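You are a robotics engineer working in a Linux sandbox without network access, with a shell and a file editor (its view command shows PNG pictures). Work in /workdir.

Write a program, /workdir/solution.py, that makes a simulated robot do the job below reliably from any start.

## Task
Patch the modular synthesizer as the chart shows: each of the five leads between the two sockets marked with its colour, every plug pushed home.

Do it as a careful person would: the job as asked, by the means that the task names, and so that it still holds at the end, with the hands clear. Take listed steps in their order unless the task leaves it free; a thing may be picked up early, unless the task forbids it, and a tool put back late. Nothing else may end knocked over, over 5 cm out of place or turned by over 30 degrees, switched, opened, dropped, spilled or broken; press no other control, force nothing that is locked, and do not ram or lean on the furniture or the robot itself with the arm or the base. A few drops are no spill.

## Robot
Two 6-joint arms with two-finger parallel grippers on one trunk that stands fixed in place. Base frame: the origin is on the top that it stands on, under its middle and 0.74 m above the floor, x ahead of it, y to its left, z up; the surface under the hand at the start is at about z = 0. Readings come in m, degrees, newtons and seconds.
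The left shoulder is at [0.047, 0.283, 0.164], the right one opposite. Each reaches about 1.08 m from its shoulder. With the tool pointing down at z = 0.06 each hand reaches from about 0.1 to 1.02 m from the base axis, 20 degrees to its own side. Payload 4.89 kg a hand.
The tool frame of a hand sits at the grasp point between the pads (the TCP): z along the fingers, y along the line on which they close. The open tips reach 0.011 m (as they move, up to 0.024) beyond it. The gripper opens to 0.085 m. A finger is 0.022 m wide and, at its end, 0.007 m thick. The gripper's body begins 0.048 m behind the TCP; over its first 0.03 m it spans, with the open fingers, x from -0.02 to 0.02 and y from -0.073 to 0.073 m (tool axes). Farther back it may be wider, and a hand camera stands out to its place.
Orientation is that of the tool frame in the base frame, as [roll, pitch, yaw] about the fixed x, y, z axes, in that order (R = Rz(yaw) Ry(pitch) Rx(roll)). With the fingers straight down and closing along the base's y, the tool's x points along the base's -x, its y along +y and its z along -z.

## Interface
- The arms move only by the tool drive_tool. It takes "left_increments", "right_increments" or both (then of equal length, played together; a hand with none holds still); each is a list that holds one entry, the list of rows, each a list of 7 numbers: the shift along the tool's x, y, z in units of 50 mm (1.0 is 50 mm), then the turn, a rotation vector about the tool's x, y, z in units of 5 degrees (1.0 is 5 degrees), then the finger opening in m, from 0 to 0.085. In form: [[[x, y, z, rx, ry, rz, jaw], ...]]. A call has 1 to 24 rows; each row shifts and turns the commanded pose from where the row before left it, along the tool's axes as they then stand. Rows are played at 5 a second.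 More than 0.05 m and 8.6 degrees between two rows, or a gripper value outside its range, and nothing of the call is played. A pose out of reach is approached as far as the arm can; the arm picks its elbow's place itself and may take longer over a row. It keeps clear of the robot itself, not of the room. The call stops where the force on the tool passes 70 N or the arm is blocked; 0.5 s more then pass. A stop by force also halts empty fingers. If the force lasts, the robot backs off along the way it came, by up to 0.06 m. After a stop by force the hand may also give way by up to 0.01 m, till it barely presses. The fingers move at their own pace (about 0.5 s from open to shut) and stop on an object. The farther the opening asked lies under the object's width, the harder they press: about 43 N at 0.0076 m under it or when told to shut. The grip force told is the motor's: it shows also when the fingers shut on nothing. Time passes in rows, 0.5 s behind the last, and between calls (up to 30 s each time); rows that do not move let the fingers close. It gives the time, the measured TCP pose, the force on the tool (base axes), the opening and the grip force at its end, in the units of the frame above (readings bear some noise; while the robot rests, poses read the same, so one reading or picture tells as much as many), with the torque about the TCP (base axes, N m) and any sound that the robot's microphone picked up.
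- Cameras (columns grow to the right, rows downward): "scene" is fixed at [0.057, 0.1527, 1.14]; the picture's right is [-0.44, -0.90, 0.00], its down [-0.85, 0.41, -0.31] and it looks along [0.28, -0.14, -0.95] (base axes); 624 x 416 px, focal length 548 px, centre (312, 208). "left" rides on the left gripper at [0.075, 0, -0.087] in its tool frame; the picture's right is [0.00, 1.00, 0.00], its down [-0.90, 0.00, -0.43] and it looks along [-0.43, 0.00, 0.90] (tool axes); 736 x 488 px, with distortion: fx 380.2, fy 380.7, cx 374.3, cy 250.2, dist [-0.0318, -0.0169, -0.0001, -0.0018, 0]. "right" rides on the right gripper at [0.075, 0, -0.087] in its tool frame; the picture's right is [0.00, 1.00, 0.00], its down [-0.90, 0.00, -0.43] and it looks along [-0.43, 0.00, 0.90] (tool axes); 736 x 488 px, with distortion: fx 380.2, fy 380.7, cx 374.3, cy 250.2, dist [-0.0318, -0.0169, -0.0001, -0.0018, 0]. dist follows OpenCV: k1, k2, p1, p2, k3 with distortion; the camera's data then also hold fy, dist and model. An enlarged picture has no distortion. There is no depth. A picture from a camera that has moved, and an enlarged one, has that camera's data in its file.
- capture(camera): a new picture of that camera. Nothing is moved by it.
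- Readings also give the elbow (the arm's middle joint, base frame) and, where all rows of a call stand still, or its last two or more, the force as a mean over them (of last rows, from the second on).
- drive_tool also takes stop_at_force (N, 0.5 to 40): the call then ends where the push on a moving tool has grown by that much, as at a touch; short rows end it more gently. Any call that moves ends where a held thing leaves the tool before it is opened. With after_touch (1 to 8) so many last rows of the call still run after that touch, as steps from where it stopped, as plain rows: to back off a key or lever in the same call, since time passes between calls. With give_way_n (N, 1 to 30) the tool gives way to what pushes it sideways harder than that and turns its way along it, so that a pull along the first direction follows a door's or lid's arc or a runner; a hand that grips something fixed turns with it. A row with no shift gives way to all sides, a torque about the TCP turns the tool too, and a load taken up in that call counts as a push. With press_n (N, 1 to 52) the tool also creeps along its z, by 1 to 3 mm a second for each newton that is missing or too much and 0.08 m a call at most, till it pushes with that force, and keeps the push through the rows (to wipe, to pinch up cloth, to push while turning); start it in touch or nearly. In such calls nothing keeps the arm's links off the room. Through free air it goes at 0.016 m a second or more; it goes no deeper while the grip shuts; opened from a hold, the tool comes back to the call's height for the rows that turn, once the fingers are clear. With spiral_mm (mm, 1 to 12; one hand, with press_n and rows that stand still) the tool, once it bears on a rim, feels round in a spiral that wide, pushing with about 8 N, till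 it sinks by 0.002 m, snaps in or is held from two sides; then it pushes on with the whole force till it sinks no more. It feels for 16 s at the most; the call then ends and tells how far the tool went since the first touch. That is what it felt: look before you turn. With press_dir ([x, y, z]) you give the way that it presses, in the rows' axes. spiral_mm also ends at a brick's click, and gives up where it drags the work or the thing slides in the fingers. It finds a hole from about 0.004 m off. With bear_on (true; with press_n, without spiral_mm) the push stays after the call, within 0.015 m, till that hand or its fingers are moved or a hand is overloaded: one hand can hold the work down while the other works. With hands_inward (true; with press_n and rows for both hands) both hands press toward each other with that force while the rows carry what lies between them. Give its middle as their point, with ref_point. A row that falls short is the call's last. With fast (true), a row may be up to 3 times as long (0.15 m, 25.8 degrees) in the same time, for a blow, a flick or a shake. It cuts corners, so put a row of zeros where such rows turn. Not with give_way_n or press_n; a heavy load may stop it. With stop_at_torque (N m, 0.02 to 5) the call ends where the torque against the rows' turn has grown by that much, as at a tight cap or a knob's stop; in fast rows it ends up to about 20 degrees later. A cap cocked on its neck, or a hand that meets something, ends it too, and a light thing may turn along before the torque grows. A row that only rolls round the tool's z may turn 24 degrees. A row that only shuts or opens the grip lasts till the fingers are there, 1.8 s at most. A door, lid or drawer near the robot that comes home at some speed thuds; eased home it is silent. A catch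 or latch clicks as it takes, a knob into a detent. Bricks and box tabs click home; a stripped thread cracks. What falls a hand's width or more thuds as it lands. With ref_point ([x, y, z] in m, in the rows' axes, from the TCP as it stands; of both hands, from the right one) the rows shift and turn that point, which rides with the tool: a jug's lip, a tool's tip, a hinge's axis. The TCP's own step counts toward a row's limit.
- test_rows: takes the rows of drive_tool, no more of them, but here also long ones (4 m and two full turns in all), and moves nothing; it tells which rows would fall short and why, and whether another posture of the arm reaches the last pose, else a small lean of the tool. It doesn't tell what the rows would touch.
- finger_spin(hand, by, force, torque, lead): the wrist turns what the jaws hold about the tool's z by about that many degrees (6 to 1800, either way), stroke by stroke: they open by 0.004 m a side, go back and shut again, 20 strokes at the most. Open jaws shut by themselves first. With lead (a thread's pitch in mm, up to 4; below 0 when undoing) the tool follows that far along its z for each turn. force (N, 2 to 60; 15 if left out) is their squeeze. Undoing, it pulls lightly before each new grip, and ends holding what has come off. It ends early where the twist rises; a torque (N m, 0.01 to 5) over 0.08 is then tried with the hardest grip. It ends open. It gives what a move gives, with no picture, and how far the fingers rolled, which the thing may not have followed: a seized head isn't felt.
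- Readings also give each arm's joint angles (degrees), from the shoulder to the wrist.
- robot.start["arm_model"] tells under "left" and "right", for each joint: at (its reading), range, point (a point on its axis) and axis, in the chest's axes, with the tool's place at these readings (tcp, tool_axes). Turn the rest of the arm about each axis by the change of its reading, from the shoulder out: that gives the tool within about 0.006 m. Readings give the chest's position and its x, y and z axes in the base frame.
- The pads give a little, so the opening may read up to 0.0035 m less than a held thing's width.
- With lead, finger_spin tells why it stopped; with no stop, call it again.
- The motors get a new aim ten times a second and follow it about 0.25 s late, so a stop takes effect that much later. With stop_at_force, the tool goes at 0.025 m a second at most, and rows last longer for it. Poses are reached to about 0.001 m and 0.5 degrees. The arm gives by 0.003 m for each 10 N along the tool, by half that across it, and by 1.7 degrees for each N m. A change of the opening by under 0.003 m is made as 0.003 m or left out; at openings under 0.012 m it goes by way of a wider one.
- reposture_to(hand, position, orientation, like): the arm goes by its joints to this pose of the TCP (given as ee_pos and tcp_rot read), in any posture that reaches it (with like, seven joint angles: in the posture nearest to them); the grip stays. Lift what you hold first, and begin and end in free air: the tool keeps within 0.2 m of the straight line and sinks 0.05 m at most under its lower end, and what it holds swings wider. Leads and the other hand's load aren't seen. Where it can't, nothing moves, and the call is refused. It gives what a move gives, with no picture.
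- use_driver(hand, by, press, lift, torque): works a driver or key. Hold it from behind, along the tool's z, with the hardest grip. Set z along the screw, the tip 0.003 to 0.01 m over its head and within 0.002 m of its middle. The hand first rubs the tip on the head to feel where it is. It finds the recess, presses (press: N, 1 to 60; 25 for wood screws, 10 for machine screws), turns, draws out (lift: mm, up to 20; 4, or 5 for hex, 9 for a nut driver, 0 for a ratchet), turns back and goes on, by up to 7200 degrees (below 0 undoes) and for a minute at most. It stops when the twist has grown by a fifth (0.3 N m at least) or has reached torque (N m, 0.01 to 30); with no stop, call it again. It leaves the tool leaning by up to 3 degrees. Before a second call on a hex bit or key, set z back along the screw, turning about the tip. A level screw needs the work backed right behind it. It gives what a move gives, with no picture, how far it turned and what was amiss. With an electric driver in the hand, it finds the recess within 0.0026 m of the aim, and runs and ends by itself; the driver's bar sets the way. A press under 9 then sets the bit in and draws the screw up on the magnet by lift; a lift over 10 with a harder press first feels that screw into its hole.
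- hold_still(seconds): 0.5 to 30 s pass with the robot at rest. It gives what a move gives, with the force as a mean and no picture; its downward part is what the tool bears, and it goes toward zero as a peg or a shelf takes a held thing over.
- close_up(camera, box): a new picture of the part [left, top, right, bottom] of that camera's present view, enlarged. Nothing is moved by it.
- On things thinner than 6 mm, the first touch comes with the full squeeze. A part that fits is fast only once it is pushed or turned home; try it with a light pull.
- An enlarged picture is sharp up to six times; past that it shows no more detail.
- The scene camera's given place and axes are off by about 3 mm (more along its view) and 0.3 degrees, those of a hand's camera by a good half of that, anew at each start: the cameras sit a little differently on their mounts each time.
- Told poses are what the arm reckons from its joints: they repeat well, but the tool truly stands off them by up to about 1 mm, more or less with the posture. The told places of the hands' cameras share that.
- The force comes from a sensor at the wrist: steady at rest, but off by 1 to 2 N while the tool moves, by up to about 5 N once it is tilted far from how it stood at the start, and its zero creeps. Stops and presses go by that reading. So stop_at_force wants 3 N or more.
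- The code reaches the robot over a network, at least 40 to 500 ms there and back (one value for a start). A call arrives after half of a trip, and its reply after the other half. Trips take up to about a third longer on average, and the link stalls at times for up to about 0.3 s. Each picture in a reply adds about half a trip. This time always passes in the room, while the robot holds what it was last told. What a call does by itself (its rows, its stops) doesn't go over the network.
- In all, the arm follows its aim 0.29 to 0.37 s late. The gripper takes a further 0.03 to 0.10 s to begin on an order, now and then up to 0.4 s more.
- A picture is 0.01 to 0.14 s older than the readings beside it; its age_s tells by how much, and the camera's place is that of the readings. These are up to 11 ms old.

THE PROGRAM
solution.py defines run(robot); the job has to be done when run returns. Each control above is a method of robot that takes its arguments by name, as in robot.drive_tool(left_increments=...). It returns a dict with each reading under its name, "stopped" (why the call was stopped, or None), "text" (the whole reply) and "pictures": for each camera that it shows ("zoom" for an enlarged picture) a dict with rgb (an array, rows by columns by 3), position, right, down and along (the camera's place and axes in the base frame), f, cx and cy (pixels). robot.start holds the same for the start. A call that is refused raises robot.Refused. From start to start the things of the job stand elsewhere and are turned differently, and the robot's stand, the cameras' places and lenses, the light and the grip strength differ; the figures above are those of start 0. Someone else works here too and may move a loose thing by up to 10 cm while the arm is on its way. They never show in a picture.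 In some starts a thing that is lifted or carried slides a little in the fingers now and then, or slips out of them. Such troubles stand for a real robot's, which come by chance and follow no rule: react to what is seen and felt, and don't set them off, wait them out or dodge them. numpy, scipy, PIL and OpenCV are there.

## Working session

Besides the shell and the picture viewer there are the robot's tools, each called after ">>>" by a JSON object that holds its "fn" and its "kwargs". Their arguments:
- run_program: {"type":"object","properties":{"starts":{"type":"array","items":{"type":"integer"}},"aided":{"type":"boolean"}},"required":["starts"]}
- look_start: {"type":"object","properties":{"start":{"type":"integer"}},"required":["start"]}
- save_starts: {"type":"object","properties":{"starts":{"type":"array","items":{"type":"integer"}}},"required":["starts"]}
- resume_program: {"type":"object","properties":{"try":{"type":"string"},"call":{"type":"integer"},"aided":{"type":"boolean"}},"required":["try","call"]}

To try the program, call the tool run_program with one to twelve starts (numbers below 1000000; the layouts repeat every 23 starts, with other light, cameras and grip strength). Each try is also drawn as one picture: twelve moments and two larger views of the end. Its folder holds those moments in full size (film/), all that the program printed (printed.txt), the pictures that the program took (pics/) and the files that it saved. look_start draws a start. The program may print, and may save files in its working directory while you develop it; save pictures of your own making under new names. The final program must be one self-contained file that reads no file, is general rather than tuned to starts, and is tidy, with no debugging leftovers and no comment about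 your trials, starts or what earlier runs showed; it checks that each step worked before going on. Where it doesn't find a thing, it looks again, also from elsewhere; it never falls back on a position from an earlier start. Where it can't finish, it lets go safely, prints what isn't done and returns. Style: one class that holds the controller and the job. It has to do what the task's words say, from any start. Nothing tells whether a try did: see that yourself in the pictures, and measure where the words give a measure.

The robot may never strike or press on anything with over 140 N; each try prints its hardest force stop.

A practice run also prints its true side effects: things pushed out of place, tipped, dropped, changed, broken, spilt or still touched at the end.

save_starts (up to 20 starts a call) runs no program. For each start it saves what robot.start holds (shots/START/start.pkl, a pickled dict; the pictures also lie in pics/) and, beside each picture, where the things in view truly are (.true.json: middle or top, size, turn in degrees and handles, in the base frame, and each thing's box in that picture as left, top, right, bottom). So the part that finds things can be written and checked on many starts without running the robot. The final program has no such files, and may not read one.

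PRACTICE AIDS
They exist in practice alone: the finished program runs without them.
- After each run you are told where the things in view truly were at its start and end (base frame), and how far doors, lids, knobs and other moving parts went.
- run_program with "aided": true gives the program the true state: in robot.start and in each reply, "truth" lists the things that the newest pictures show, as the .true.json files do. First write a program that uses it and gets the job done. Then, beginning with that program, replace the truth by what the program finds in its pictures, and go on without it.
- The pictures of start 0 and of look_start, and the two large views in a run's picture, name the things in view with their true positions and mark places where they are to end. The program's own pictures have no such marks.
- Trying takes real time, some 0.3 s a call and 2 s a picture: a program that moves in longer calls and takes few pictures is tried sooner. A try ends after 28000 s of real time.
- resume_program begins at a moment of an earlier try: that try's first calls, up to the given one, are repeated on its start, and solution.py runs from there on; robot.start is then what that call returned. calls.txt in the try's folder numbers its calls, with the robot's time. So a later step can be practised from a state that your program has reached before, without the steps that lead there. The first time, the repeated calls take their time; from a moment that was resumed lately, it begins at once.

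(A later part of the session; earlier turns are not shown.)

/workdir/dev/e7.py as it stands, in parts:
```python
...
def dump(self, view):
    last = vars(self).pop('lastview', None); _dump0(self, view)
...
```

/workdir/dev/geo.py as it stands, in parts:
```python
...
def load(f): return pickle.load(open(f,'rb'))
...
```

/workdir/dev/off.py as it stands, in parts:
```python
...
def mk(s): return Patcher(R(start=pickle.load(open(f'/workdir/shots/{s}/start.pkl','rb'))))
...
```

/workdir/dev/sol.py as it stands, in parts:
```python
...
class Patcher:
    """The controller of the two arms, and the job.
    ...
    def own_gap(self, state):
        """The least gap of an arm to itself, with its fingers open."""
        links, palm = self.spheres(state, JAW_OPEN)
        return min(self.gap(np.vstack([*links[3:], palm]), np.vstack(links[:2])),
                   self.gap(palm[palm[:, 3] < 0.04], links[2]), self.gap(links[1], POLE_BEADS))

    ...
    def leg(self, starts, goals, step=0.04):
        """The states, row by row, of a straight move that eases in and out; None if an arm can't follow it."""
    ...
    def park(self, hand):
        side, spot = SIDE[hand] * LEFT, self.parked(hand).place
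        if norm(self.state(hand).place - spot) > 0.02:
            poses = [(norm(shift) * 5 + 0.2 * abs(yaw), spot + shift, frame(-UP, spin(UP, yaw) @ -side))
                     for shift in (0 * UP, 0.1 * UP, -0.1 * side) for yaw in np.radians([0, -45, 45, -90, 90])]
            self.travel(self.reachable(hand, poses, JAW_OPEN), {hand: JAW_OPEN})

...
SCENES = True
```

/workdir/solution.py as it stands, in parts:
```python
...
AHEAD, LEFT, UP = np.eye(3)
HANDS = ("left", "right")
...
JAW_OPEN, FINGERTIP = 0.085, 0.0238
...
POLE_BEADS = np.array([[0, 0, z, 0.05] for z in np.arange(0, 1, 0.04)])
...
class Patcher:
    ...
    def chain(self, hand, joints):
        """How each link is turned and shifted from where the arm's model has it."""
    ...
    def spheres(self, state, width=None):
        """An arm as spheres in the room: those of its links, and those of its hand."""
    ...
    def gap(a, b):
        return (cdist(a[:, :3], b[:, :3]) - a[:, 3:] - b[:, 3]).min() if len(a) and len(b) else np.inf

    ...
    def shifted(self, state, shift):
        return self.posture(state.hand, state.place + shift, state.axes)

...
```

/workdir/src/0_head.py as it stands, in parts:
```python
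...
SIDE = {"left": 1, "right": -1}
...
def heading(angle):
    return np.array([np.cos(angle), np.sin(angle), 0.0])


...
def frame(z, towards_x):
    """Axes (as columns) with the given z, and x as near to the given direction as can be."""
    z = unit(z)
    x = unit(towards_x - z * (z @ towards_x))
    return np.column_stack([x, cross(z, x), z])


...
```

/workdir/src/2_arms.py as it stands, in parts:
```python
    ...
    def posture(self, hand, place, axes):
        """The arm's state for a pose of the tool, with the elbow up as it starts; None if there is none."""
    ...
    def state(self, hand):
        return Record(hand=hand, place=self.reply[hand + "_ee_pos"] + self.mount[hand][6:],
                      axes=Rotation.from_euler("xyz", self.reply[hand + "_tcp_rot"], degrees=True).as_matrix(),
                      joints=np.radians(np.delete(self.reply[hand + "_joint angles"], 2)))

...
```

```bash
cd /workdir; sed -n 281,522p src/6_hands.py; cat dev/e9.py; cat dev/e6.py; cat dev/build.py
```

```text
                  *(0.5 * (norm(level(points - spot)).min() - 0.05) for points in others)]
        return -15 * np.minimum(limits, 0).sum() + 8 * self.loop_depth(np.array([[*level(spot) + 0.1 * UP, 0.02]]))

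    def trail_options(self, colour, curl):
        """Ways to lay a lead out from one of its sockets onto the table, as (cost, socket, trail), the best first."""
        options = []
        for (index, mate), bearing in itertools.product(itertools.permutations(self.patch[colour]),
                                                        np.radians(np.arange(0, 360, 10))):
            trail, socket = heading(bearing), self.sockets[index]
            spots = level(socket) + LANDINGS @ [trail, curl * cross(trail, UP)]
            cost = np.mean([self.crowding(colour, spot) for spot in spots])
            if cost < 1.2:
                cost += 0.3 * min(self.covering(colour, [(index, trail), (mate, heading(angle))])
                                  for angle in np.radians(np.arange(0, 360, 45)))
                cost += 0.3 * np.exp(-(segment_distance(socket, socket + 0.2 * trail, self.sockets[mate]) / 0.04) ** 2)
                cost += 0.5 * (index in self.trails and trail @ self.trails[index] > 0.99)
                options.append((cost, index, trail))
        return self.ranked(options)

    def landings(self, hand, colour, curl):
        """Options for bringing a hanging lead to one of its sockets so that its other plug comes to lie on free table."""
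        others = {OTHER[hand]: self.parked(OTHER[hand])}
        for cost, index, trail in self.trail_options(colour, curl):
            way = [self.upright(hand, level(self.sockets[index]) + out * trail + height * UP, trail)
                   for out, height in ((0.22, 0.48), (0.22, 0.4), (0.21, 0.27), (0.12, 0.2))]
            way = way if way[0] else way[1:]
            down = all(way) and self.descent(hand, index, trail)
            if (down and np.ptp([state.joints[5] for state in way + down]) < 1.5
                    and all(self.clearance({hand: state}, others) >= MARGIN for state in way)):
                yield Record(goals={hand: way[0]}, way=way[1:] + down[:1], index=index, trail=trail, cost=cost)

    def lay_out(self, hand):
        """Lift the whole lead and carry it to its first socket; gives that socket and the cable's direction."""
        state, colour = self.state(hand), self.held[hand].colour
        rise = (0.48 - self.plug_in(state).tip[2]) * UP
        shifts = (0 * UP, 0.06 * AHEAD, -0.06 * AHEAD, 0.06 * LEFT, -0.06 * LEFT, -0.08 * UP, -0.16 * UP)
        self.travel(self.reachable(hand, [(norm(shift), state.place + rise + shift, state.axes) for shift in shifts]))
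        option = self.travel(self.landings(hand, colour, self.curls[colour]))
        self.log("LAY", option.cost, option.index, option.trail, self.curls[colour])  #D
        self.loose[colour] = []
        for state in option.way:
            self.glide(state)
        return option.index, option.trail

    def bring_over(self, hand):
        """Carry the lead's second plug to its socket; gives that socket and the cable's direction."""
        colour = self.held[hand].colour
        first, index = sorted(self.patch[colour], key=lambda index: index not in self.filled)
        trails = [(self.covering(colour, [(first, self.trails[first]), (index, trail)])
                   + 0.3 * angle_between(trail, unit(self.sockets[first] - self.sockets[index] + 0.05 * self.trails[first])),
                   trail) for trail in map(heading, np.radians(np.arange(0, 360, 15)))]

        def options():
            for _, trail in self.ranked(trails):
                down = self.descent(hand, index, trail)
                if down:
                    yield Record(goals={hand: down[0]}, trail=trail)

        return index, self.travel(options()).trail

    def depth_in(self, hand, index):
        return (self.sockets[index] - self.plug_in(self.state(hand)).tip)[2]

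    def slide_in(self, hand, index):
        """Lower the held plug onto a socket and follow the slope of its mouth; tells whether it went in."""
        rest = self.force(hand)
        for depth in (-0.004, 0.0095):
            way = self.sockets[index] - depth * UP - self.plug_in(self.state(hand)).tip
            if self.nudge(hand, way, step=0.002, stop_at_force=5):
                break
        for _ in range(7):
            load = self.force(hand) - rest
            self.log("   slide", (self.plug_in(self.state(hand)).tip - self.sockets[index]) * 1000, load)  #D
            if self.depth_in(hand, index) > 0.007 or load[2] > 12:
                break
            self.nudge(hand, level(load) * 0.0003 * (norm(level(load)) > 0.8) - 0.0015 * UP)
        return self.depth_in(hand, index) > 0.007

    def enter(self, hand, index, trail):
        """Feel for a socket's hole, as the plug may have swung in the fingers; tells whether it was found."""
        hold = self.held[hand]
        tip, axis = hold.tip, hold.axis
        for swing, aside in PROBES:
            hold.axis = spin(LEFT, swing / PIVOT_TO_TIP) @ axis
            hold.tip = tip + PIVOT_TO_TIP * (hold.axis - axis) + aside * LEFT
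            self.glide(self.upright(hand, self.sockets[index] + 0.01 * UP, trail), step=0.01)
            self.log("probe", swing * 1000, aside * 1000)  #D
            if self.slide_in(hand, index):
                return True
            self.nudge(hand, 0.012 * UP)
        hold.tip, hold.axis = tip, axis
        return False

    def push_home(self, hand, index):
        """Push the held plug down its socket step by step, easing off sideways; tells whether it snapped in."""
        def unload():
            self.nudge(hand, (self.force(hand) - rest) * [0.00015, 0.00015, 0.00028])

        rest, snapped, regrips = self.force(hand), False, 0
        trace = []  #D
        for _ in range(40):
            load, depth = self.force(hand) - rest, self.depth_in(hand, index)
            trace.append("%.0f:%.0f%s" % (depth * 1000, load[2], "*" * snapped))  #D
            slid = depth > PIN_END + 0.005
            if load[2] > (20 if snapped and not slid else PUSH) or (slid and regrips > 2):
                break
            if slid or (load[2] > 24 + 8 * regrips and depth > 0.014):  # a new grip takes the strain off a wedged plug
                unload()
                self.set_jaw(hand, 0.019)
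                self.nudge(hand, max(self.depth_in(hand, index) - 0.024, 0) * UP)
                self.set_jaw(hand, 0.0)
                self.check_grip(hand)
                regrips += 1
                trace.append("R")  #D
                continue
            ease = level(load) * 0.00015 * (norm(level(load)) > 1.5)
            blocked = self.nudge(hand, ease - 0.003 * UP, step=0.002, stop_at_force=25)
            snapped |= "snap" in self.reply["text"]
            if blocked:
                trace.append("B")  #D
                break
        self.log("pushed", " ".join(trace), self.reply[hand + "_finger_force"])  #D
        unload()
        return snapped

    def insert(self, hand, index, trail):
        """Push the held plug home, from over its socket, and let go of it."""
        colour, socket = self.held[hand].colour, self.sockets[index]
        self.log("INSERT", hand, colour, index, socket * 1000, trail)  #D
        self.trails[index] = trail
        for _ in range(3):
            self.glide(self.upright(hand, socket + 0.02 * UP, trail))
            self.check_hold(hand)
            if self.enter(hand, index, trail) and self.push_home(hand, index):
                self.filled[index] = colour
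                self.release(hand, index, trail)
                return
            self.nudge(hand, (self.depth_in(hand, index) + 0.015) * UP)
        self.glide(self.shifted(self.state(hand), HOVER * UP))
        raise RuntimeError(f"the {colour} plug did not go home")

    def release(self, hand, index, trail):
        """Let go of a plug in its socket, see how it stands, and take the hand away."""
        self.set_jaw(hand, 0.028)
        self.held[hand] = None
        self.proud.pop(index, None)
        self.withdraw(hand, 0.035 * UP)
        proud = self.standing(index, self.snap(hand))
        if proud and proud > 0.003:
            self.proud[index] = proud
        self.withdraw(hand, 0.03 * UP - 0.02 * trail)
        self.withdraw(hand, 0.15 * UP)

    def withdraw(self, hand, shift):
        """Move a hand away from the panel gently; if a cable has caught on it, work it loose."""
        goal, axes = self.state(hand).place + shift, self.state(hand).axes
        for sidestep in ([0.03, 0, 0], [-0.03, 0.02, 0], [-0.03, -0.02, 0], [0.03, 0.03, 0], [0.03, -0.03, 0]):
            if not self.nudge(hand, goal - self.state(hand).place, stop_at_force=SNAG / 2):
                return
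            self.log("SNAG", self.force(hand), self.state(hand).place * 1000)  #D
            self.scene()  #D
            slack = self.shifted(self.state(hand), level(axes @ sidestep) - 0.02 * UP)
            if slack and self.clearance({hand: slack}) > 0.003:
                self.nudge(hand, slack.place - self.state(hand).place, step=0.005, stop_at_force=2 * SNAG)
            if not self.held[hand]:
                self.set_jaw(hand, 0.05 if self.jaw[hand] < 0.04 else 0.028)
        raise RuntimeError(f"a cable holds the {hand} hand back")

    def standing(self, index, view):
        """How far a plug stands proud of its socket; None if the view doesn't show it there."""
        home = self.sockets[index] - PIN_END * UP
        fits = [self.fit_plug([view], self.filled[index], Record(tip=home + rise * UP, axis=-UP),
                              (0.004, 0.0006, 0.0006, 0.015, 0.015), search=0.003) for rise in np.arange(0, PIN_END, 0.006)]
        seen = max(filter(None, fits), key=lambda fit: fit.support, default=None)
        self.log("standing", index, seen and (seen.match, seen.support, seen.foot, (seen.tip - home) * 1000))  #D
        return (seen.tip - home)[2] if seen and seen.match > 0.8 and seen.support >= 15 and seen.foot >= 4 else None

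    def seize(self, index):
        """Take a plug that stands in a socket by its barrel; gives the hand and the way that its cable may leave."""
        colour = self.filled[index]
        self.log("SEIZE", colour, index)  #D
        choices = [(abs(turn) - SIDE[hand] * self.trails[index][1], hand, spin(UP, turn) @ self.trails[index])
                   for hand in HANDS for turn in np.radians([0, 15, -15, 30, -30, 50, -50])]
        for _, hand, trail in self.ranked(choices):
            down = self.descent(hand, index, trail)
            if down:
                break
        else:
            raise RuntimeError(f"the {colour} plug cannot be reached in its socket")
        self.park(OTHER[hand])
        self.travel(iter([Record(goals={hand: down[0]})]), {hand: 0.028})
        self.glide(self.shifted(down[-1], self.proud.get(index, 0) * UP), step=0.015)
        self.set_jaw(hand, 0.0)
        if not self.grips(hand, BARREL_RADIUS):
            self.release(hand, index, trail)
            raise RuntimeError(f"the fingers did not close on the {colour} barrel")
        self.held[hand] = Record(colour=colour, **vars(BARREL_HOLD))
        return hand, trail

    def press(self, index):
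        """Push a plug home that stands proud of its socket."""
        hand, trail = self.seize(index)
        self.push_home(hand, index)
        self.release(hand, index, trail)
        if index in self.proud:
            raise RuntimeError(f"the {self.filled[index]} plug still stands proud")

    def unplug(self, index):
        """Draw a plug out of its socket again and keep it in hand."""
        hand, _ = self.seize(index)
        self.log("UNPLUG", index)  #D
        del self.filled[index]
        self.proud.pop(index, None)
        self.nudge(hand, 0.045 * UP)
        self.check_hold(hand)
        self.glide(self.shifted(self.state(hand), 0.08 * UP))

    def put_down(self, hand):
        """Lay the held plug on a free part of the table."""
        hold, now, options = self.held[hand], self.state(hand), []
        anchor = self.anchor(hold.colour)
        self.log("PUT DOWN", hand)  #D
        for x, y, steeper in itertools.product(np.arange(0.25, 0.56, 0.03), np.arange(-0.45, 0.46, 0.03), (0, 0.3, 0.6)):
            tip = np.array([x, y, 0.015])
            outward = unit(level(tip - (self.case.middle if anchor is None else anchor)))
            cost = self.crowding(hold.colour, level(tip)) + steeper + norm(tip - now.place)
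            cost += sum(20 * max(0.09 - norm(level(other.tip - tip)), 0) for other in self.loose[hold.colour])
            if cost < 2.5 and (anchor is None or 0.2 < norm(tip - anchor) < SPAN + 0.02):
                pitch = steeper + (0 if hold.by_pin else 0.6)
                state = self.aim(hand, hold, tip, outward * np.cos(pitch) - UP * np.sin(pitch), cross(outward, UP))
                above = state and self.shifted(state, HOVER * UP)
                if above:
                    options.append((cost, above, state))
        option = self.travel(Record(goals={hand: above}, low=state) for _, above, state in self.ranked(options)
                             if self.clearance({hand: state}, None, {hand: 0.03}) > 0.004
                             and self.clearance({hand: above}, roomy=True) > MARGIN)
        self.glide(option.low)
        self.loose[hold.colour] = [self.plug_in(self.state(hand))]
        self.set_jaw(hand, 0.03)
        self.held[hand] = None
        self.glide(option.goals[hand])


_play = Patcher.play
def play(p, way, **options):
    hand = next((h for h in way[0] if p.held[h] and p.width(h) > .002), None)
    if hand and len(way) > 3 and p.drops < 3 and p.plug_in(way[len(way) // 2][hand]).tip[2] > .08:
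        dice = p.dice.random()
        if dice < .055:
            half = len(way) // 2
            stopped = _play(p, way[:half], **options)
            if stopped: return stopped
            p.drops += 1
            p.log('FAULT drop', hand, p.held[hand].colour, 'pin' if p.held[hand].by_pin else 'barrel', p.plug_in(p.state(hand)).tip * 1000)
            p.set_jaw(hand, .024); p.nudge(hand, np.zeros(3)); p.set_jaw(hand, 0.); p.scene()
            return _play(p, way[half:], **options)
        if dice > .96:
            hold = p.held[hand]; shift = p.dice.normal(0, .004) * hold.axis + p.dice.normal(0, .002) * AHEAD
            hold.tip = hold.tip + shift
            p.log('FAULT slide', hand, 'pin' if hold.by_pin else 'barrel', shift * 1000)
    return _play(p, way, **options)
Patcher.play = play
def run(robot):
    import traceback
    p=Patcher(robot); p.drops = 0
    p.dice = np.random.default_rng(int(np.asarray(robot.start['pictures']['scene']['rgb'], np.int64).sum()))
    try: p.run()
    except Exception as e: print(repr(e)[:200]); p.log(traceback.format_exc())
    print(len(p.filled))
def run(robot):
    import traceback
    p=Patcher(robot); t=_time.time()
    try: p.run()
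    except Exception as e: print(repr(e)[:200]); p.log(traceback.format_exc())
    print(len(p.filled))
"""build.py [final] [extra.py]: join src/*.py into solution.py; lines ending in #D are dropped for the final."""
import sys,glob,re,os
os.chdir('/workdir')
final='final' in sys.argv
text=''.join(open(f).read() for f in sorted(glob.glob('src/*.py')))
if final: text=''.join(l for l in text.splitlines(True) if not l.rstrip().endswith('#D'))
else:
    text+=open('dev/trace.py').read()
    for f in sys.argv[1:]:
        if f.endswith('.py'): text+=open(f).read()
open('solution.py' if 'off' not in sys.argv else 'dev/sol.py','w').write(text)
compile(text,'s','exec')
```

```bash
cd /workdir; cat dev/lg.sh dev/sb.sh dev/off.py dev/ed.py dev/trace.py; grep -h -A3 SHORT runs/022_start2[48]/log.txt runs/022_start30/log.txt runs/025_start{49,51,56}/log.txt runs/030_start74/log.txt | cut -c1-420 | head -60
```

```text
#!/bin/bash
# lg.sh RUN FROM_T TO_T : compact log
awk -v a=${2:-0} -v b=${3:-99999} '($1+0>=a && $1+0<=b) || $1+0==0' /workdir/runs/$1/log.txt | grep -v -E "${4:-^$}" | sed -E 's/ +/ /g; s/array//g; s/\[ /[/g; s/ \]/]/g' | cut -c1-${5:-200}
#!/bin/bash
# sb.sh RUNPREFIX : setbacks and snags of each start
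for d in $(ls -d /workdir/runs/$1_start* | sort -V); do echo "== ${d##*start}: $(grep -E 'SETBACK|SNAG|UNPLUG|INSPECT|Error|FAULT drop' $d/log.txt | sed -E 's/ +/ /g; s/^ //; s/\.[0-9] / /; s/SETBACK (the )?//; s/SNAG.*/SNAG/; s/ plug is no longer where it was seen/ gone/; s/a move met with resistance/resist/; s/ was found//' | cut -c1-45 | head -${2:-14} | tr '\n' ';')"; done
import pickle,json,numpy as np,cv2,time
from types import SimpleNamespace as R
import sol
from sol import *
sol.Patcher.log=lambda self,*a: print(' '.join('%.3f' % v if isinstance(v, (float, np.floating)) else str(v) for v in a))
def mk(s): return Patcher(R(start=pickle.load(open(f'/workdir/shots/{s}/start.pkl','rb'))))
def vw(P,hand,f):
    p=pickle.load(open(f,'rb')); P.reply=p['state']; return P.develop(hand,p)
def truth(s): return json.load(open(f'/workdir/shots/{s}/pics/000_scene.true.json'))['things']
import glob,re
def ld(run,n,P=None):
    f=glob.glob(f'/workdir/runs/{run}/v{n:03d}_*.pkl')[0]
    v,keep=pickle.load(open(f,'rb')); v.rgb=cv2.imread(f[:-4]+'.jpg')[...,::-1].astype(np.float32); v.tints={}
    if P is None:
        s=int(re.search(r'start(\d+)',run).group(1)); P=mk(s%23 if s%23<12 else 0); P.offline=True
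    vars(P).update(keep)
    caps=sorted(glob.glob(f'/workdir/runs/{run}/pics/*_left.png')+glob.glob(f'/workdir/runs/{run}/pics/*_right.png'),key=lambda f:int(f.split('/')[-1].split('_')[0]))
    caps=[c for c in caps if not c.split('/')[-1].startswith('000')]
    first=int(re.search(r'v(\d+)_',sorted(glob.glob(f'/workdir/runs/{run}/v*.pkl'))[0]).group(1))
    last=int(re.search(r"v(\d+)_",sorted(glob.glob(f"/workdir/runs/{run}/v*.pkl"))[-1]).group(1)); c=caps[n-last-1]; pic=json.load(open(c[:-4]+'.json')); pic['rgb']=cv2.imread(c)[...,::-1]
    assert v.hand in c
    v=P.develop(v.hand,pic)
    return P,v
def draw(P,v,colour,plug,search=.002,z=4,half=70):
    c=P.project(v,point_on(plug,.04)); o=np.round(c-half)
    M=np.array([[z,0,-o[0]*z+(z-1)/2],[0,z,-o[1]*z+(z-1)/2]],float)
    im=cv2.warpAffine(np.clip(v.rgb[...,::-1],0,255).astype(np.uint8),M,(2*half*z,2*half*z),flags=cv2.INTER_CUBIC)
    T=lambda p:tuple(int(round(x)) for x in M@[*p,1])
    pts,out=P.outline(v,plug); seen=P.visible(v,pts)&P.visible(v,pts+.001*out)
    for p,s in zip(P.project(v,pts),seen): cv2.circle(im,T(p),2,(255,255,255) if s else (255,0,0),-1)
    for p in P.edges(v,colour,plug,search).pixels: cv2.circle(im,T(p),4,(0,255,0),1)
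    cv2.drawMarker(im,T(P.project(v,plug.tip)),(255,255,0),cv2.MARKER_CROSS,10)
    return im
def show(ims,cols=4):
    ims=list(ims)+[np.zeros_like(ims[0])]*(-len(ims)%cols)
    cv2.imwrite('/workdir/pics/a.png',np.vstack([np.hstack(ims[i:i+cols]) for i in range(0,len(ims),cols)]))
def put(P,s,width=None):
    h=s.hand; P.reply[h+'_ee_pos']=s.place-P.mount[h][6:]; P.reply[h+'_tcp_rot']=Rotation.from_matrix(s.axes).as_euler('xyz',degrees=True)
    P.reply[h+'_joint angles']=np.insert(np.degrees(s.joints),2,0)
    if width is not None: P.reply[h+'_width']=width
def snapat(run,t):
    return [int(b) for a,b in re.findall(r'^ *([\d.]+) snap v(\d+)',open(f'/workdir/runs/{run}/log.txt').read(),re.M) if float(a)<=t][-1]
import re,glob
def sub(f,a,b):
    f=glob.glob('/workdir/src/%s*'%f)[0]; s=open(f).read(); assert s.count(a)==1,(f,s.count(a),a); open(f,'w').write(s.replace(a,b))
def method(name,text):
    """replace (or with empty text delete) a method wherever it is"""
    for f in sorted(glob.glob('/workdir/src/*.py')):
        s=open(f).read()
        m=re.search(r'(    @staticmethod\n)?    def %s\(.*?\n\n(?=    def |    @|    # ---|\Z)'%name,s,re.S)
        if m:
            open(f,'w').write(s[:m.start()]+(text.strip('\n')+'\n\n' if text else '')+s[m.end():]); return
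    raise KeyError(name)


# ---- development only
import re as _re, pickle as _pickle, time as _time
np.set_printoptions(precision=2, suppress=True, linewidth=200)
_LOG = None
def _log(self, *a):
    global _LOG
    if _LOG is None: _LOG = open('log.txt', 'w')
    _LOG.write('%6.1f ' % self.reply['time_s'] + _re.sub(r'np\.float\d+\((-?\d+\.?\d{0,2})\d*\)', r'\1', ' '.join('%.3f' % v if isinstance(v, (float, np.floating)) else str(v) for v in a)).replace('\n ', ' ') + '\n'); _LOG.flush()
Patcher.log = _log
Patcher.dump = lambda self, view: None
_N = [0]
_START = {}
def _dump(self, view):
    if getattr(self, 'offline', False) or not hasattr(self.robot, 'capture'): return
    _N[0] += 1
    name = 'v%03d_%s' % (_N[0], view.hand[0])
    img = np.clip(view.rgb, 0, 255).astype(np.uint8)
    cv2.imwrite(name + '.jpg', img[..., ::-1], [cv2.IMWRITE_JPEG_QUALITY, 95, cv2.IMWRITE_JPEG_SAMPLING_FACTOR, cv2.IMWRITE_JPEG_SAMPLING_FACTOR_444])
    keep = {k: v for k, v in vars(self).items() if k not in ('robot', 'shapes', 'loose', 'reply', 'arms', 'random')}
    keep['reply'] = {k: v for k, v in self.reply.items() if k not in ('pictures', 'arm_model')}
    if not _START: _START.update({k: v for k, v in self.robot.start.items() if k != 'pictures'})
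    keep['start'] = _START
    keep['loose'] = {c: [Record(tip=p.tip, axis=p.axis) for p in ps] for c, ps in self.loose.items()}
    _pickle.dump((Record(**{k: v for k, v in vars(view).items() if k not in ('rgb', 'tints')}), keep), open(name + '.pkl', 'wb'))
    view.name = name
    self.log('snap', name)
Patcher.dump = _dump
def _scene(self):
    if not SCENES: return
    p = self.robot.close_up(camera='scene', box=[130, 60, 490, 400])['pictures']['zoom']
    cv2.imwrite('s%04d.jpg' % self.reply['time_s'], p['rgb'][..., ::-1])
Patcher.scene = _scene
SCENES = True
1706.9 SHORT 0.015 he arm can: row 3 (row 3: the arm would meet the robot's body; short by 0.009 m and 0.0 degrees)
right joints allow a turn about the tool's z of: [0.0, -140.0]
chest position: [-0.0002, -0.0, 0.1641]
chest axes: [[1.0, 0.0, 0.0], [0.0, 1.0, 0.0], [0.0, 0.0, 1.0]]
--
1708.2 SHORT 0.047 he arm can: row 2 (row 2: the arm would meet the robot's body; short by 0.004 m and 4.0 degrees)
right joints allow a turn about the tool's z of: [0.0, -150.0]
chest position: [-0.0002, -0.0, 0.1641]
chest axes: [[1.0, 0.0, 0.0], [0.0, 1.0, 0.0], [0.0, 0.0, 1.0]]
--
1709.6 SHORT 0.059 he arm can: row 2 (row 2: the arm would meet the robot's body; short by 0.004 m and 4.0 degrees)
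right joints allow a turn about the tool's z of: [0.0, -150.0]
chest position: [-0.0002, -0.0, 0.1641]
chest axes: [[1.0, 0.0, 0.0], [0.0, 1.0, 0.0], [0.0, 0.0, 1.0]]
--
1710.9 SHORT 0.105 he arm can: row 2 (row 2: the arm would meet the robot's body; short by 0.004 m and 5.0 degrees)
right joints allow a turn about the tool's z of: [0.0, -150.0]
chest position: [-0.0002, -0.0, 0.1641]
chest axes: [[1.0, 0.0, 0.0], [0.0, 1.0, 0.0], [0.0, 0.0, 1.0]]
--
1223.3 SHORT 0.014 and out of reach, approached as far as the arm can: row 1 (row 1: the arm would meet the robot's body; short by 0.013 m and 0.0 degrees)
right joints allow a turn about the tool's z of: [80.0, -270.0]
chest position: [0.0, -0.0, 0.1641]
chest axes: [[1.0, 0.0, 0.0], [0.0, 1.0, 0.0], [0.0, 0.0, 1.0]]
1224.7 SHORT 0.145 and out of reach, approached as far as the arm can: row 2 (row 2: the arm would meet the robot's body; short by 0.004 m and 6.0 degrees)
right joints allow a turn about the tool's z of: [80.0, -270.0]
chest position: [0.0, -0.0, 0.1641]
chest axes: [[1.0, 0.0, 0.0], [0.0, 1.0, 0.0], [0.0, 0.0, 1.0]]
1226.1 SHORT 0.190 t hand out of reach, approached as far as the arm can: row 2 (row 2: the arm would meet the robot's body; short by 0.003 m and 5.0 degrees)
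right joints allow a turn about the tool's z of: [80.0, 0.0]
chest position: [0.0, -0.0, 0.1641]
chest axes: [[1.0, 0.0, 0.0], [0.0, 1.0, 0.0], [0.0, 0.0, 1.0]]
--
 219.3 SHORT 0.050  out of reach, approached as far as the arm can: row 17 (row 17: the arm would meet the robot's body; short by 0.004 m and 5.0 degrees)
right joints allow a turn about the tool's z of: [300.0, -40.0]
chest position: [0.0, 0.0003, 0.164]
chest axes: [[1.0, 0.0, 0.0], [0.0, 1.0, 0.0], [0.0, 0.0, 1.0]]
--
1342.3 SHORT 0.011 t hand out of reach, approached as far as the arm can: row 1 (row 1: the arm would meet the robot's body; short by 0.01 m and 0.0 degrees)
right joints allow a turn about the tool's z of: [0.0, 0.0]
chest position: [0.0002, 0.0, 0.1641]
chest axes: [[1.0, 0.0, 0.0], [0.0, 1.0, 0.0], [0.0, 0.0, 1.0]]
--
1279.6 SHORT 0.015  of reach, approached as far as the arm can: row 1 (row 1: the arm would meet the robot's body; short by 0.014 m and 0.0 degrees)
right joints allow a turn about the tool's z of: [80.0, -270.0]
chest position: [-0.0001, -0.0002, 0.1639]
chest axes: [[1.0, 0.0, 0.0], [0.0, 1.0, 0.0], [0.0, 0.0, 1.0]]
--
1566.3 SHORT 0.020 out of reach, approached as far as the arm can: row 4 (row 4: the arm would meet the robot's body; short by 0.013 m and 0.0 degrees)
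right joints allow a turn about the tool's z of: [40.0, 0.0]
chest position: [-0.0001, -0.0001, 0.1642]
chest axes: [[1.0, 0.0, 0.0], [0.0, 1.0, 0.0], [0.0, 0.0, 1.0]]
1568.0 SHORT 0.124 out of reach, approached as far as the arm can: row 2 (row 2: the arm would meet the robot's body; short by 0.007 m and 5.0 degrees)
right joints allow a turn about the tool's z of: [40.0, 0.0]
chest position: [-0.0001, -0.0001, 0.1642]
chest axes: [[1.0, 0.0, 0.0], [0.0, 1.0, 0.0], [0.0, 0.0, 1.0]]
--
1572.8 SHORT 0.015 out of reach, approached as far as the arm can: row 3 (row 3: the arm would meet the robot's body; short by 0.005 m and 0.0 degrees)
right joints allow a turn about the tool's z of: [40.0, 0.0]
chest position: [-0.0001, -0.0001, 0.1642]
```

```bash
cd /workdir; ls runs/030_start74 | grep -v -E '^(v|s)[0-9]' ; head -c 1500 runs/030_start74/calls.txt; echo; for r in 022_start24 022_start28 022_start30 025_start49 025_start51 025_start56 030_start74; do echo "== $r"; grep -B3 -A6 SHORT runs/$r/log.txt | grep -E 'SHORT|  at |jaw' | sed -E 's/ +/ /g; s/err.*w / w /; s/ out of reach.*meet/ meet/' | cut -c1-130 | head -9; done
```

```text
calls.txt
film
film.png
log.txt
pics
printed.txt
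solution.py
1 3.9 s drive_tool
2 7.4 s drive_tool
3 7.8 s capture
4 12.3 s drive_tool
5 12.8 s capture
6 17.1 s drive_tool
7 17.6 s capture
8 22.0 s drive_tool
9 22.4 s capture
10 26.9 s drive_tool
11 27.4 s capture
12 31.9 s drive_tool
13 36.3 s drive_tool
14 36.7 s capture
15 41.2 s drive_tool
16 41.7 s capture
17 46.0 s drive_tool
18 46.4 s capture
19 50.7 s drive_tool
20 51.2 s capture
21 55.8 s drive_tool
22 56.3 s capture
23 59.9 s drive_tool
24 60.3 s capture
25 62.6 s drive_tool
26 63.1 s capture
27 67.6 s drive_tool
28 68.1 s capture
29 70.5 s drive_tool
30 71.0 s capture
31 78.6 s drive_tool
32 79.9 s drive_tool
33 85.9 s drive_tool
34 87.1 s drive_tool
35 87.6 s capture
36 90.1 s drive_tool
37 90.5 s capture
38 98.5 s drive_tool
39 100.1 s drive_tool
40 107.6 s drive_tool
41 109.0 s drive_tool
42 109.4 s capture
43 112.4 s drive_tool
44 112.9 s capture
45 115.9 s drive_tool
46 117.9 s drive_tool
47 118.4 s capture
48 120.5 s drive_tool
49 123.1 s drive_tool
50 124.4 s drive_tool
51 126.0 s drive_tool
52 128.5 s drive_tool
53 131.9 s drive_tool
54 134.6 s drive_tool
55 135.1 s capture
56 137.3 s drive_tool
57 137.7 s capture
58 139.9 s drive_tool
59 142.3 s drive_tool
60 143.8 s drive_tool
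61 145.2 s drive_tool
62 147.5 s drive_tool
63 153.6 s drive_tool
64 154.8 s drive_tool
65 156.5 s drive_tool
66 159.4 s drive_tool
67 162.9 s drive_tool
68 165.2 s drive_tool
69 167.9 s drive_tool
70 170.3 s drive_tool
71 173.0 s drive_tool
72 175.2 s drive_tool
73 175.7 s capture
74 177.7 s
== 022_start24
1701.2 at right [ 371.69 -106.31 345.47]  w 0.085 j [ 24. -19. 111. 108. 84. -20.] D 0
1705.5 at right [ 156.39 -260.61 236.97]  w 0.085 j [ 13. -56. 135. 78. 90. 73.] D 0
1706.9 SHORT 0.015 he arm can: row 3 (row 3: the arm would meet the robot's body; short by 0.009 m and 0.0 degrees)
1708.2 SHORT 0.047 he arm can: row 2 (row 2: the arm would meet the robot's body; short by 0.004 m and 4.0 degrees)
1709.6 SHORT 0.059 he arm can: row 2 (row 2: the arm would meet the robot's body; short by 0.004 m and 4.0 degrees)
1710.9 SHORT 0.105 he arm can: row 2 (row 2: the arm would meet the robot's body; short by 0.004 m and 5.0 degrees)
1715.1 at right [ 188.29 -279.31 196.27]  w 0.085 j [ 3. -56. 141. 84. 90. 3.] D 0
== 022_start28
1216.5 at right [ 319.41 -105.58 348.9 ]  w 0.085 j [ 29. -24. 113. 104. 86. -16.] D 0
1220.8 at right [ 89.81 -235.18 237.5 ]  w 0.085 j [ 35. -56. 135. 78. 90. 95.] D 0
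1223.3 SHORT 0.014 and meet the robot's body; short by 0.013 m and 0.0 degrees)
1224.7 SHORT 0.145 and meet the robot's body; short by 0.004 m and 6.0 degrees)
1226.1 SHORT 0.190 t hand meet the robot's body; short by 0.003 m and 5.0 degrees)
1228.1 at right [ 86.11 -222.28 196.8 ]  w 0.085 j [ 40. -53. 140. 86. 90. 120.] D 0
1233.1 at right [ 160.41 -208.88 197.6 ]  w 0.085 j [ 29. -45. 139. 94. 90. 109.] D 36
== 022_start30
 215.0 at right [ 379.23 -420.15 195.69]  w 0.085 j [-36. -22. 128. 93. 77. 2.] D 0
 219.3 SHORT 0.050 meet the robot's body; short by 0.004 m and 5.0 degrees)
 222.2 at right [ 292.73 -413.95 129.19]  w 0.085 j [ -19. -28. 142. 105. 102. -103.] D 0
 224.2 at right [ 291.43 -413.95 79.19]  w 0.020 j [ -19. -23. 148. 116. 102. -104.] D 0
== 025_start49
1338.0 at left [361.12 540.13 360.21]  w 0.085 j [-46. -27. 108. 81. 90. 44.] D 0
1342.3 SHORT 0.011 t hand meet the robot's body; short by 0.01 m and 0.0 degrees)
1344.2 at right [ 211.38 -285.13 197.29]  w 0.085 j [ 0. -53. 140. 87. 90. 120.] D 0
1346.3 at right [ 276.88 -325.13 196.49]  w 0.085 j [-11. -44. 138. 94. 90. 109.] D 0
== 025_start51
1273.0 at right [323.67 151.84 347.71]  w 0.085 j [ 58. 24. 61. 76. 104. 120.] D 0
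1276.8 at right [ 90.17 -233.86 236.51]  w 0.085 j [ 36. -56. 135. 79. 90. 96.] D 0
1279.6 SHORT 0.015 of reach, approached as far as the arm can: row 1 (row 1: the arm would meet the robot's body; short by 0.014 m
1281.7 at right [ 84.47 -221.06 196.41]  w 0.085 j [ 41. -54. 140. 86. 90. 121.] D 0
1287.0 at right [ 160.17 -207.66 197.21]  w 0.085 j [ 30. -45. 139. 94. 90. 110.] D 37
== 025_start56
1564.3 at right [ 203.2 -311.16 287.23]  w 0.085 j [-11. -56. 127. 71. 90. 129.] D 0
1566.3 SHORT 0.020 meet the robot's body; short by 0.013 m and 0.0 degrees)
1568.0 SHORT 0.124 meet the robot's body; short by 0.007 m and 5.0 degrees)
1570.2 at right [ 214.6 -305.36 196.73]  w 0.085 j [ -7. -56. 141. 85. 90. 152.] D 0
1572.8 SHORT 0.015 meet the robot's body; short by 0.005 m and 0.0 degrees)
1582.0 at right [ 235.7 -362.26 390.13]  w 0.085 j [-29. -48. 110. 61. 90. 130.] D 0
1585.6 at right [ 360.2 -540.66 360.73]  w 0.085 j [-46. -27. 108. 81. 90. 44.] D 0
== 030_start74
2240.4 at left [232.34 358.25 128.68]  w 0.085 j [-16. -39. 145. 92. 96. -74.] D 0
2242.2 SHORT 0.049 0847
2265.7 at left [231.74 359.05 167.98]  w 0.085 j [-17. -41. 140. 84. 96. -74.] D 0
2267.5 at left [232.34 358.15 129.18]  w 0.085 j [-16. -39. 145. 92. 96. -73.] D 0
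2269.0 SHORT 0.047 0847
2297.9 at left [232.54 358.65 169.38]  w 0.085 j [-17. -41. 140. 84. 96. -75.] D 0
2299.9 at left [232.14 358.75 128.78]  w 0.085 j [-16. -39. 145. 92. 96. -74.] D 0
2301.3 SHORT 0.046 0847
```

```bash
cd /workdir; grep -l test_rows dev/*.py runs/*/solution.py 2>/dev/null | head; python3 dev/build.py off; cat > /tmp/a.py <<'E'
from off import *
P=mk(0)
for h in HANDS: print(h, np.degrees(P.arms[h].limits).round().tolist(), P.arms[h].points.round(3).tolist())
def st(h,j):
    j=np.radians(j); T,S=P.chain(h,j)[-1]; arm=P.arms[h]
    return Record(hand=h,place=T@arm.tcp+S,axes=T@arm.tool,joints=j)
for h,j in [('right',[13,-56,135,78,90,73]),('right',[35,-56,135,78,90,95]),('right',[3,-56,141,84,90,3]),('right',[-11,-56,127,71,90,129]),('right',[-7,-56,141,85,90,152]),('right',[-19,-23,148,116,102,-104]),('left',[-16,-39,145,92,96,-74])]:
    s=st(h,j)
    for dz in (0,-.02,-.04):
        t=P.shifted(s,dz*UP)
        if not t: print('none'); continue
        links,palm=P.spheres(t,JAW_OPEN)
        print(h,(t.place*1000).round(),np.degrees(t.joints).round(),[round(1000*x) for x in (P.gap(np.vstack([*links[3:],palm]),links[0]),P.gap(np.vstack([*links[3:],palm]),links[1]),P.gap(palm[palm[:,3]<.04],links[2]),P.gap(links[1],POLE_BEADS),P.gap(links[2],POLE_BEADS),P.gap(links[2],links[0]))])
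E
dev/py /tmp/a.py
```

```text
runs/026_start53/solution.py
left [[-170.0, 170.0], [-95.0, 112.0], [2.0, 164.0], [-66.0, 273.0], [-170.0, 170.0], [-175.0, 175.0]] [[0.06, 0.42, 0.164], [0.048, 0.283, 0.164], [0.029, 0.416, 0.588], [0.417, 0.381, 0.545], [0.405, 0.254, 0.545], [0.505, 0.245, 0.445]]
right [[-170.0, 170.0], [-95.0, 112.0], [2.0, 164.0], [-66.0, 273.0], [-170.0, 170.0], [-175.0, 175.0]] [[0.06, -0.42, 0.164], [0.011, -0.291, 0.164], [0.139, -0.382, 0.58], [0.505, -0.244, 0.562], [0.46, -0.125, 0.562], [0.554, -0.09, 0.462]]
right [ 155. -261.  233.] [ 13. -56. 135.  78.  90.  73.] [65, 32, 117, 151, 316, 153]
right [ 155. -261.  213.] [ 13. -57. 138.  80.  90.  73.] [58, 21, 117, 151, 316, 137]
right [ 155. -261.  193.] [ 13. -57. 141.  83.  90.  73.] [50, 14, 117, 151, 316, 120]
right [  88. -237.  233.] [ 35. -56. 135.  78.  90.  95.] [77, 32, 107, 176, 304, 153]
right [  88. -237.  213.] [ 35. -57. 138.  80.  90.  95.] [73, 21, 107, 176, 304, 137]
right [  88. -237.  193.] [ 35. -57. 141.  83.  90.  95.] [69, 14, 107, 176, 304, 120]
right [ 187. -279.  192.] [  3. -56. 141.  84.  90.   3.] [63, 48, 108, 151, 304, 120]
right [ 187. -279.  172.] [  3. -56. 144.  87.  90.   3.] [59, 30, 108, 151, 305, 102]
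right [ 187. -279.  152.] [  3. -56. 147.  90.  90.   3.] [56, 13, 108, 151, 305, 84]
right [ 202. -311.  287.] [-11. -56. 127.  71.  90. 129.] [117, 68, 101, 154, 218, 193]
right [ 202. -311.  267.] [-11. -57. 130.  73.  90. 129.] [108, 52, 101, 154, 220, 178]
right [ 202. -311.  247.] [-11. -58. 133.  75.  90. 129.] [102, 37, 101, 153, 223, 163]
right [ 213. -304.  194.] [ -7. -56. 141.  85.  90. 152.] [80, 42, 104, 159, 243, 120]
right [ 213. -304.  174.] [ -7. -56. 144.  88.  90. 152.] [70, 40, 104, 159, 244, 102]
right [ 213. -304.  154.] [ -7. -56. 147.  91.  90. 152.] [62, 34, 104, 159, 244, 84]
right [ 292. -411.   81.] [ -19.  -23.  148.  116.  102. -104.] [85, 85, 89, 131, 118, 81]
right [ 292. -411.   61.] [ -19.  -20.  150.  121.  102. -104.] [72, 72, 89, 135, 122, 69]
right [ 292. -411.   41.] [ -19.  -16.  152.  127.  102. -104.] [60, 60, 89, 142, 129, 58]
left [232. 356. 129.] [-16. -39. 145.  92.  96. -74.] [64, 19, 82, 140, 144, 97]
left [232. 356. 109.] [-16. -37. 148.  96.  96. -74.] [59, 18, 82, 139, 142, 81]
left [232. 356.  89.] [-16. -36. 150. 101.  96. -74.] [57, 21, 82, 139, 137, 66]
```

```bash
cd /workdir; cat > dev/e10.py <<'E'
def run(robot):
    import pickle
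    global SCENES
    p=Patcher(robot); rng=np.random.default_rng(int(np.asarray(robot.start['pictures']['scene']['rgb'], np.int64).sum())); out=[]
    for hand in HANDS:
        p.park(hand)
    for hand in HANDS:
        n=0
        while n<150:
            place=np.array([rng.uniform(.05,.42),SIDE[hand]*rng.uniform(.1,.6),rng.uniform(.03,.35)])
            lean=rng.choice([0,.3,.55,.9]); side=heading(rng.uniform(0,6.28)); lean2=heading(rng.uniform(0,6.28))
            s=p.posture(hand,place,frame(-UP*np.cos(lean)+lean2*np.sin(lean),side))
            if not s: continue
            g=p.own_gap(s)
            if g<0.0 or (g>.05 and s.joints[1]>np.radians(-48) and rng.random()>.1): continue
            way=p.leg({hand:p.state(hand)},{hand:s})
            if not way: continue
            if min(p.own_gap(w[hand]) for w in way)<g-.001: continue
            way=way[::-1][::max(1,int(np.ceil(len(way)/24)))][::-1]
            states=[p.state(hand)]+[w[hand] for w in way]
            rows=[[float(v) for v in [*a.axes.T @ (b.place - a.place) / 0.05,*Rotation.from_matrix(a.axes.T @ b.axes).as_rotvec(degrees=True) / 5, .085]] for a,b in zip(states,states[1:])]
            t=_time.time()
            try: r=robot.test_rows(**{hand+'_increments':[rows]})
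            except robot.Refused as e: r={'text':'REFUSED '+str(e)}
            out.append((hand,[(w.place,w.axes,w.joints) for w in states],{k:v for k,v in r.items() if k!='pictures'},_time.time()-t)); n+=1
            pickle.dump(out,open('probe.pkl','wb'))
E
python3 dev/build.py dev/e10.py
```

```text
(no output)
```

>>> {"fn": "run_program", "kwargs": {"starts": [0,1,2,3]}}

```text
start 0: the program ran to its end; ended at 69 s after 302 calls; force stops 0; side effects: none; picture: runs/036_start0/film.png
truly, at the start (base frame, m): red patch lead middle [0.225, 0.267, 0.003]; red patch plug middle [0.186, 0.143, 0.007], turned 26.0 degrees; red patch plug middle [0.233, 0.137, 0.007], turned 161.0 degrees; yellow patch lead middle [0.315, 0.361, 0.003]; yellow patch plug middle [0.268, 0.241, 0.007], turned 8.0 degrees; yellow patch plug middle [0.314, 0.232, 0.007], turned 162.0 degrees; blue patch lead middle [0.194, -0.329, 0.003]; blue patch plug middle [0.123, -0.22, 0.007], turned 12.0 degrees; blue patch plug middle [0.168, -0.201, 0.007], turned -140.0 degrees; green patch lead middle [0.563, 0.398, 0.003]; green patch plug middle [0.487, 0.293, 0.007], turned 104.0 degrees; green patch plug middle [0.531, 0.273, 0.007], turned 121.0 degrees; purple patch lead middle [0.431, -0.383, 0.003]; purple patch plug middle [0.401, -0.257, 0.007], turned -20.0 degrees; purple patch plug middle [0.449, -0.254, 0.007], turned -14.0 degrees; patch chart middle [0.625, -0.022, 0.133], turned -90.0 degrees
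truly, at the end (base frame, m): red patch lead middle [0.225, 0.267, 0.003]; red patch plug middle [0.186, 0.143, 0.007], turned 26.0 degrees; red patch plug middle [0.233, 0.137, 0.007], turned 161.0 degrees; yellow patch lead middle [0.315, 0.361, 0.003]; yellow patch plug middle [0.268, 0.241, 0.007], turned 8.0 degrees; yellow patch plug middle [0.314, 0.232, 0.007], turned 162.0 degrees; blue patch lead middle [0.194, -0.329, 0.003]; blue patch plug middle [0.123, -0.22, 0.007], turned 12.0 degrees; blue patch plug middle [0.168, -0.201, 0.007], turned -140.0 degrees; green patch lead middle [0.563, 0.398, 0.003]; green patch plug middle [0.487, 0.293, 0.007], turned 104.0 degrees; green patch plug middle [0.531, 0.273, 0.007], turned 121.0 degrees; purple patch lead middle [0.431, -0.383, 0.003]; purple patch plug middle [0.401, -0.257, 0.007], turned -20.0 degrees; purple patch plug middle [0.449, -0.254, 0.007], turned -14.0 degrees

start 1: the program ran to its end; ended at 35 s after 302 calls; force stops 0; side effects: none; picture: runs/036_start1/film.png
truly, at the start (base frame, m): yellow patch lead middle [0.446, 0.399, 0.006]; yellow patch plug middle [0.364, 0.302, 0.007], turned -25.0 degrees; yellow patch plug middle [0.403, 0.274, 0.007], turned -46.0 degrees; blue patch lead middle [0.241, -0.35, 0.003]; blue patch plug middle [0.187, -0.232, 0.007], turned 4.0 degrees; blue patch plug middle [0.233, -0.22, 0.007], turned -148.0 degrees; green patch lead middle [0.479, 0.393, 0.005]; green patch plug middle [0.512, 0.267, 0.007], turned -157.0 degrees; green patch plug middle [0.563, 0.292, 0.007], turned -152.0 degrees; purple patch lead middle [0.449, -0.444, 0.003]; purple patch plug middle [0.359, -0.35, 0.007], turned 11.0 degrees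; purple patch plug middle [0.399, -0.324, 0.007], turned 16.0 degrees; patch chart middle [0.624, -0.019, 0.133], turned -92.0 degrees
truly, at the end (base frame, m): red patch lead middle [0.089, 0.234, 0.003]; red patch plug middle [0.131, 0.112, 0.007], turned 63.0 degrees; red patch plug middle [0.173, 0.135, 0.007], turned -162.0 degrees; yellow patch lead middle [0.446, 0.399, 0.006]; yellow patch plug middle [0.364, 0.302, 0.007], turned -25.0 degrees; yellow patch plug middle [0.403, 0.274, 0.007], turned -46.0 degrees; blue patch lead middle [0.241, -0.35, 0.003]; blue patch plug middle [0.187, -0.232, 0.007], turned 4.0 degrees; blue patch plug middle [0.233, -0.22, 0.007], turned -148.0 degrees; green patch lead middle [0.479, 0.393, 0.005]; green patch plug middle [0.512, 0.267, 0.007], turned -157.0 degrees; green patch plug middle [0.563, 0.292, 0.007], turned -152.0 degrees; purple patch lead middle [0.449, -0.444, 0.003]; purple patch plug middle [0.359, -0.35, 0.007], turned 11.0 degrees; purple patch plug middle [0.399, -0.324, 0.007], turned 16.0 degrees

start 2: the program ran to its end; ended at 41 s after 302 calls; force stops 0; side effects: none; picture: runs/036_start2/film.png
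truly, at the start (base frame, m): yellow patch lead middle [0.405, 0.419, 0.003]; yellow patch plug middle [0.371, 0.294, 0.007], turned 15.0 degrees; yellow patch plug middle [0.419, 0.29, 0.007], turned 168.0 degrees; blue patch lead middle [0.233, -0.415, 0.003]; blue patch plug middle [0.211, -0.287, 0.007], turned -141.0 degrees; green patch lead middle [0.553, 0.382, 0.003]; green patch plug middle [0.526, 0.255, 0.007], turned 127.0 degrees; green patch plug middle [0.574, 0.254, 0.007], turned 145.0 degrees; purple patch lead middle [0.523, -0.445, 0.003]; purple patch plug middle [0.432, -0.352, 0.007], turned 11.0 degrees; purple patch plug middle [0.472, -0.325, 0.007], turned 16.0 degrees; patch chart middle [0.628, -0.029, 0.133], turned -87.0 degrees
truly, at the end (base frame, m): red patch plug middle [0.204, 0.239, 0.007], turned 13.0 degrees; yellow patch lead middle [0.405, 0.419, 0.003]; blue patch lead middle [0.233, -0.415, 0.003]; green patch lead middle [0.553, 0.382, 0.003]; green patch plug middle [0.526, 0.255, 0.007], turned 127.0 degrees; green patch plug middle [0.574, 0.254, 0.007], turned 145.0 degrees; purple patch lead middle [0.523, -0.445, 0.003]; purple patch plug middle [0.432, -0.352, 0.007], turned 11.0 degrees; purple patch plug middle [0.472, -0.325, 0.007], turned 16.0 degrees

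start 3: the program ran to its end; ended at 62 s after 302 calls; force stops 0; side effects: none; picture: runs/036_start3/film.png
truly, at the start (base frame, m): red patch lead middle [0.171, 0.248, 0.003]; yellow patch lead middle [0.39, 0.399, 0.003]; yellow patch plug middle [0.355, 0.274, 0.007], turned 14.0 degrees; yellow patch plug middle [0.403, 0.27, 0.007], turned 168.0 degrees; blue patch lead middle [0.221, -0.422, 0.003]; blue patch plug middle [0.248, -0.295, 0.007], turned -32.0 degrees; blue patch plug middle [0.292, -0.313, 0.007], turned 175.0 degrees; green patch lead middle [0.485, 0.354, 0.003]; green patch plug middle [0.453, 0.229, 0.007], turned 125.0 degrees; green patch plug middle [0.5, 0.226, 0.007], turned 142.0 degrees; purple patch lead middle [0.47, -0.394, 0.003]; purple patch plug middle [0.409, -0.279, 0.007], turned -5.0 degrees; purple patch plug middle [0.455, -0.265, 0.007], turned 0.0 degrees; patch chart middle [0.634, 0.104, 0.133], turned -90.0 degrees
truly, at the end (base frame, m): red patch lead middle [0.171, 0.248, 0.003]; yellow patch lead middle [0.39, 0.399, 0.003]; yellow patch plug middle [0.355, 0.274, 0.007], turned 14.0 degrees; yellow patch plug middle [0.403, 0.27, 0.007], turned 168.0 degrees; blue patch lead middle [0.221, -0.422, 0.003]; green patch lead middle [0.485, 0.354, 0.003]; green patch plug middle [0.453, 0.229, 0.007], turned 125.0 degrees; green patch plug middle [0.5, 0.226, 0.007], turned 142.0 degrees; purple patch lead middle [0.47, -0.394, 0.003]
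```

```bash
cd /workdir; cat > /tmp/a.py <<'E'
from off import *
import collections
P=mk(0)
D=[d for s in range(4) for d in pickle.load(open(f'/workdir/runs/036_start{s}/probe.pkl','rb'))]
print(len(D), D[0][2], np.mean([d[3] for d in D]))
c=collections.Counter(re.sub(r'[\d.]+','N',d[2]['text'])[:260] for d in D)
for k,v in c.most_common(12): print(v,repr(k))
E
dev/py /tmp/a.py
```

```text
1200 {'stopped': None, 'text': 'every row is in reach', 'every row is in reach': ''} 0.12555196623007456
1088 'every row is in reach'
7 "left hand would fall short: row N, N (row N: the arm would meet the robot's body; short by N m and N degrees; no clear posture reaches the last pose from here; it does with the tool turned by [-N, N, N] degrees about the base axes)"
6 "right hand would fall short: row N, N (row N: the arm would meet the robot's body; short by N m and N degrees; no clear posture reaches the last pose from here; it does with the tool turned by [N, N, N] degrees about the base axes)"
6 "left hand would fall short: row N, N (row N: the arm would meet the robot's body; short by N m and N degrees; no clear posture reaches the last pose from here; it does with the tool turned by [-N, N, -N] degrees about the base axes)"
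5 "right hand would fall short: row N, N (row N: the arm would meet the robot's body; short by N m and N degrees; no clear posture reaches the last pose from here; it does with the tool turned by [-N, N, N] degrees about the base axes)"
5 "left hand would fall short: row N, N, N (row N: the arm would meet the robot's body; short by N m and N degrees; no clear posture reaches the last pose from here; it does with the tool turned by [-N, N, N] degrees about the base axes)"
4 "left hand would fall short: row N, N (row N: the arm would meet the robot's body; short by N m and N degrees; no clear posture reaches the last pose from here; it does with the tool turned by [-N, -N, -N] degrees about the base axes)"
4 "left hand would fall short: row N, N, N (row N: the arm would meet the robot's body; short by N m and N degrees; no clear posture reaches the last pose from here; it does with the tool turned by [N, N, -N] degrees about the base axes)"
4 "left hand would fall short: row N (row N: the arm would meet the robot's body; short by N m and N degrees; no clear posture reaches the last pose from here; it does with the tool turned by [-N, N, N] degrees about the base axes)"
4 "left hand would fall short: row N, N (row N: the arm would meet the robot's body; short by N m and N degrees; no clear posture reaches the last pose from here; it does with the tool turned by [N, N, -N] degrees about the base axes)"
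4 "right hand would fall short: row N, N (row N: the arm would meet the robot's body; short by N m and N degrees; no clear posture reaches the last pose from here; it does with the tool turned by [-N, -N, N] degrees about the base axes)"
3 "left hand would fall short: row N, N, N (row N: the arm would meet the robot's body; short by N m and N degrees; no clear posture reaches the last pose from here; it does with the tool turned by [N, N, N] degrees about the base axes)"
```

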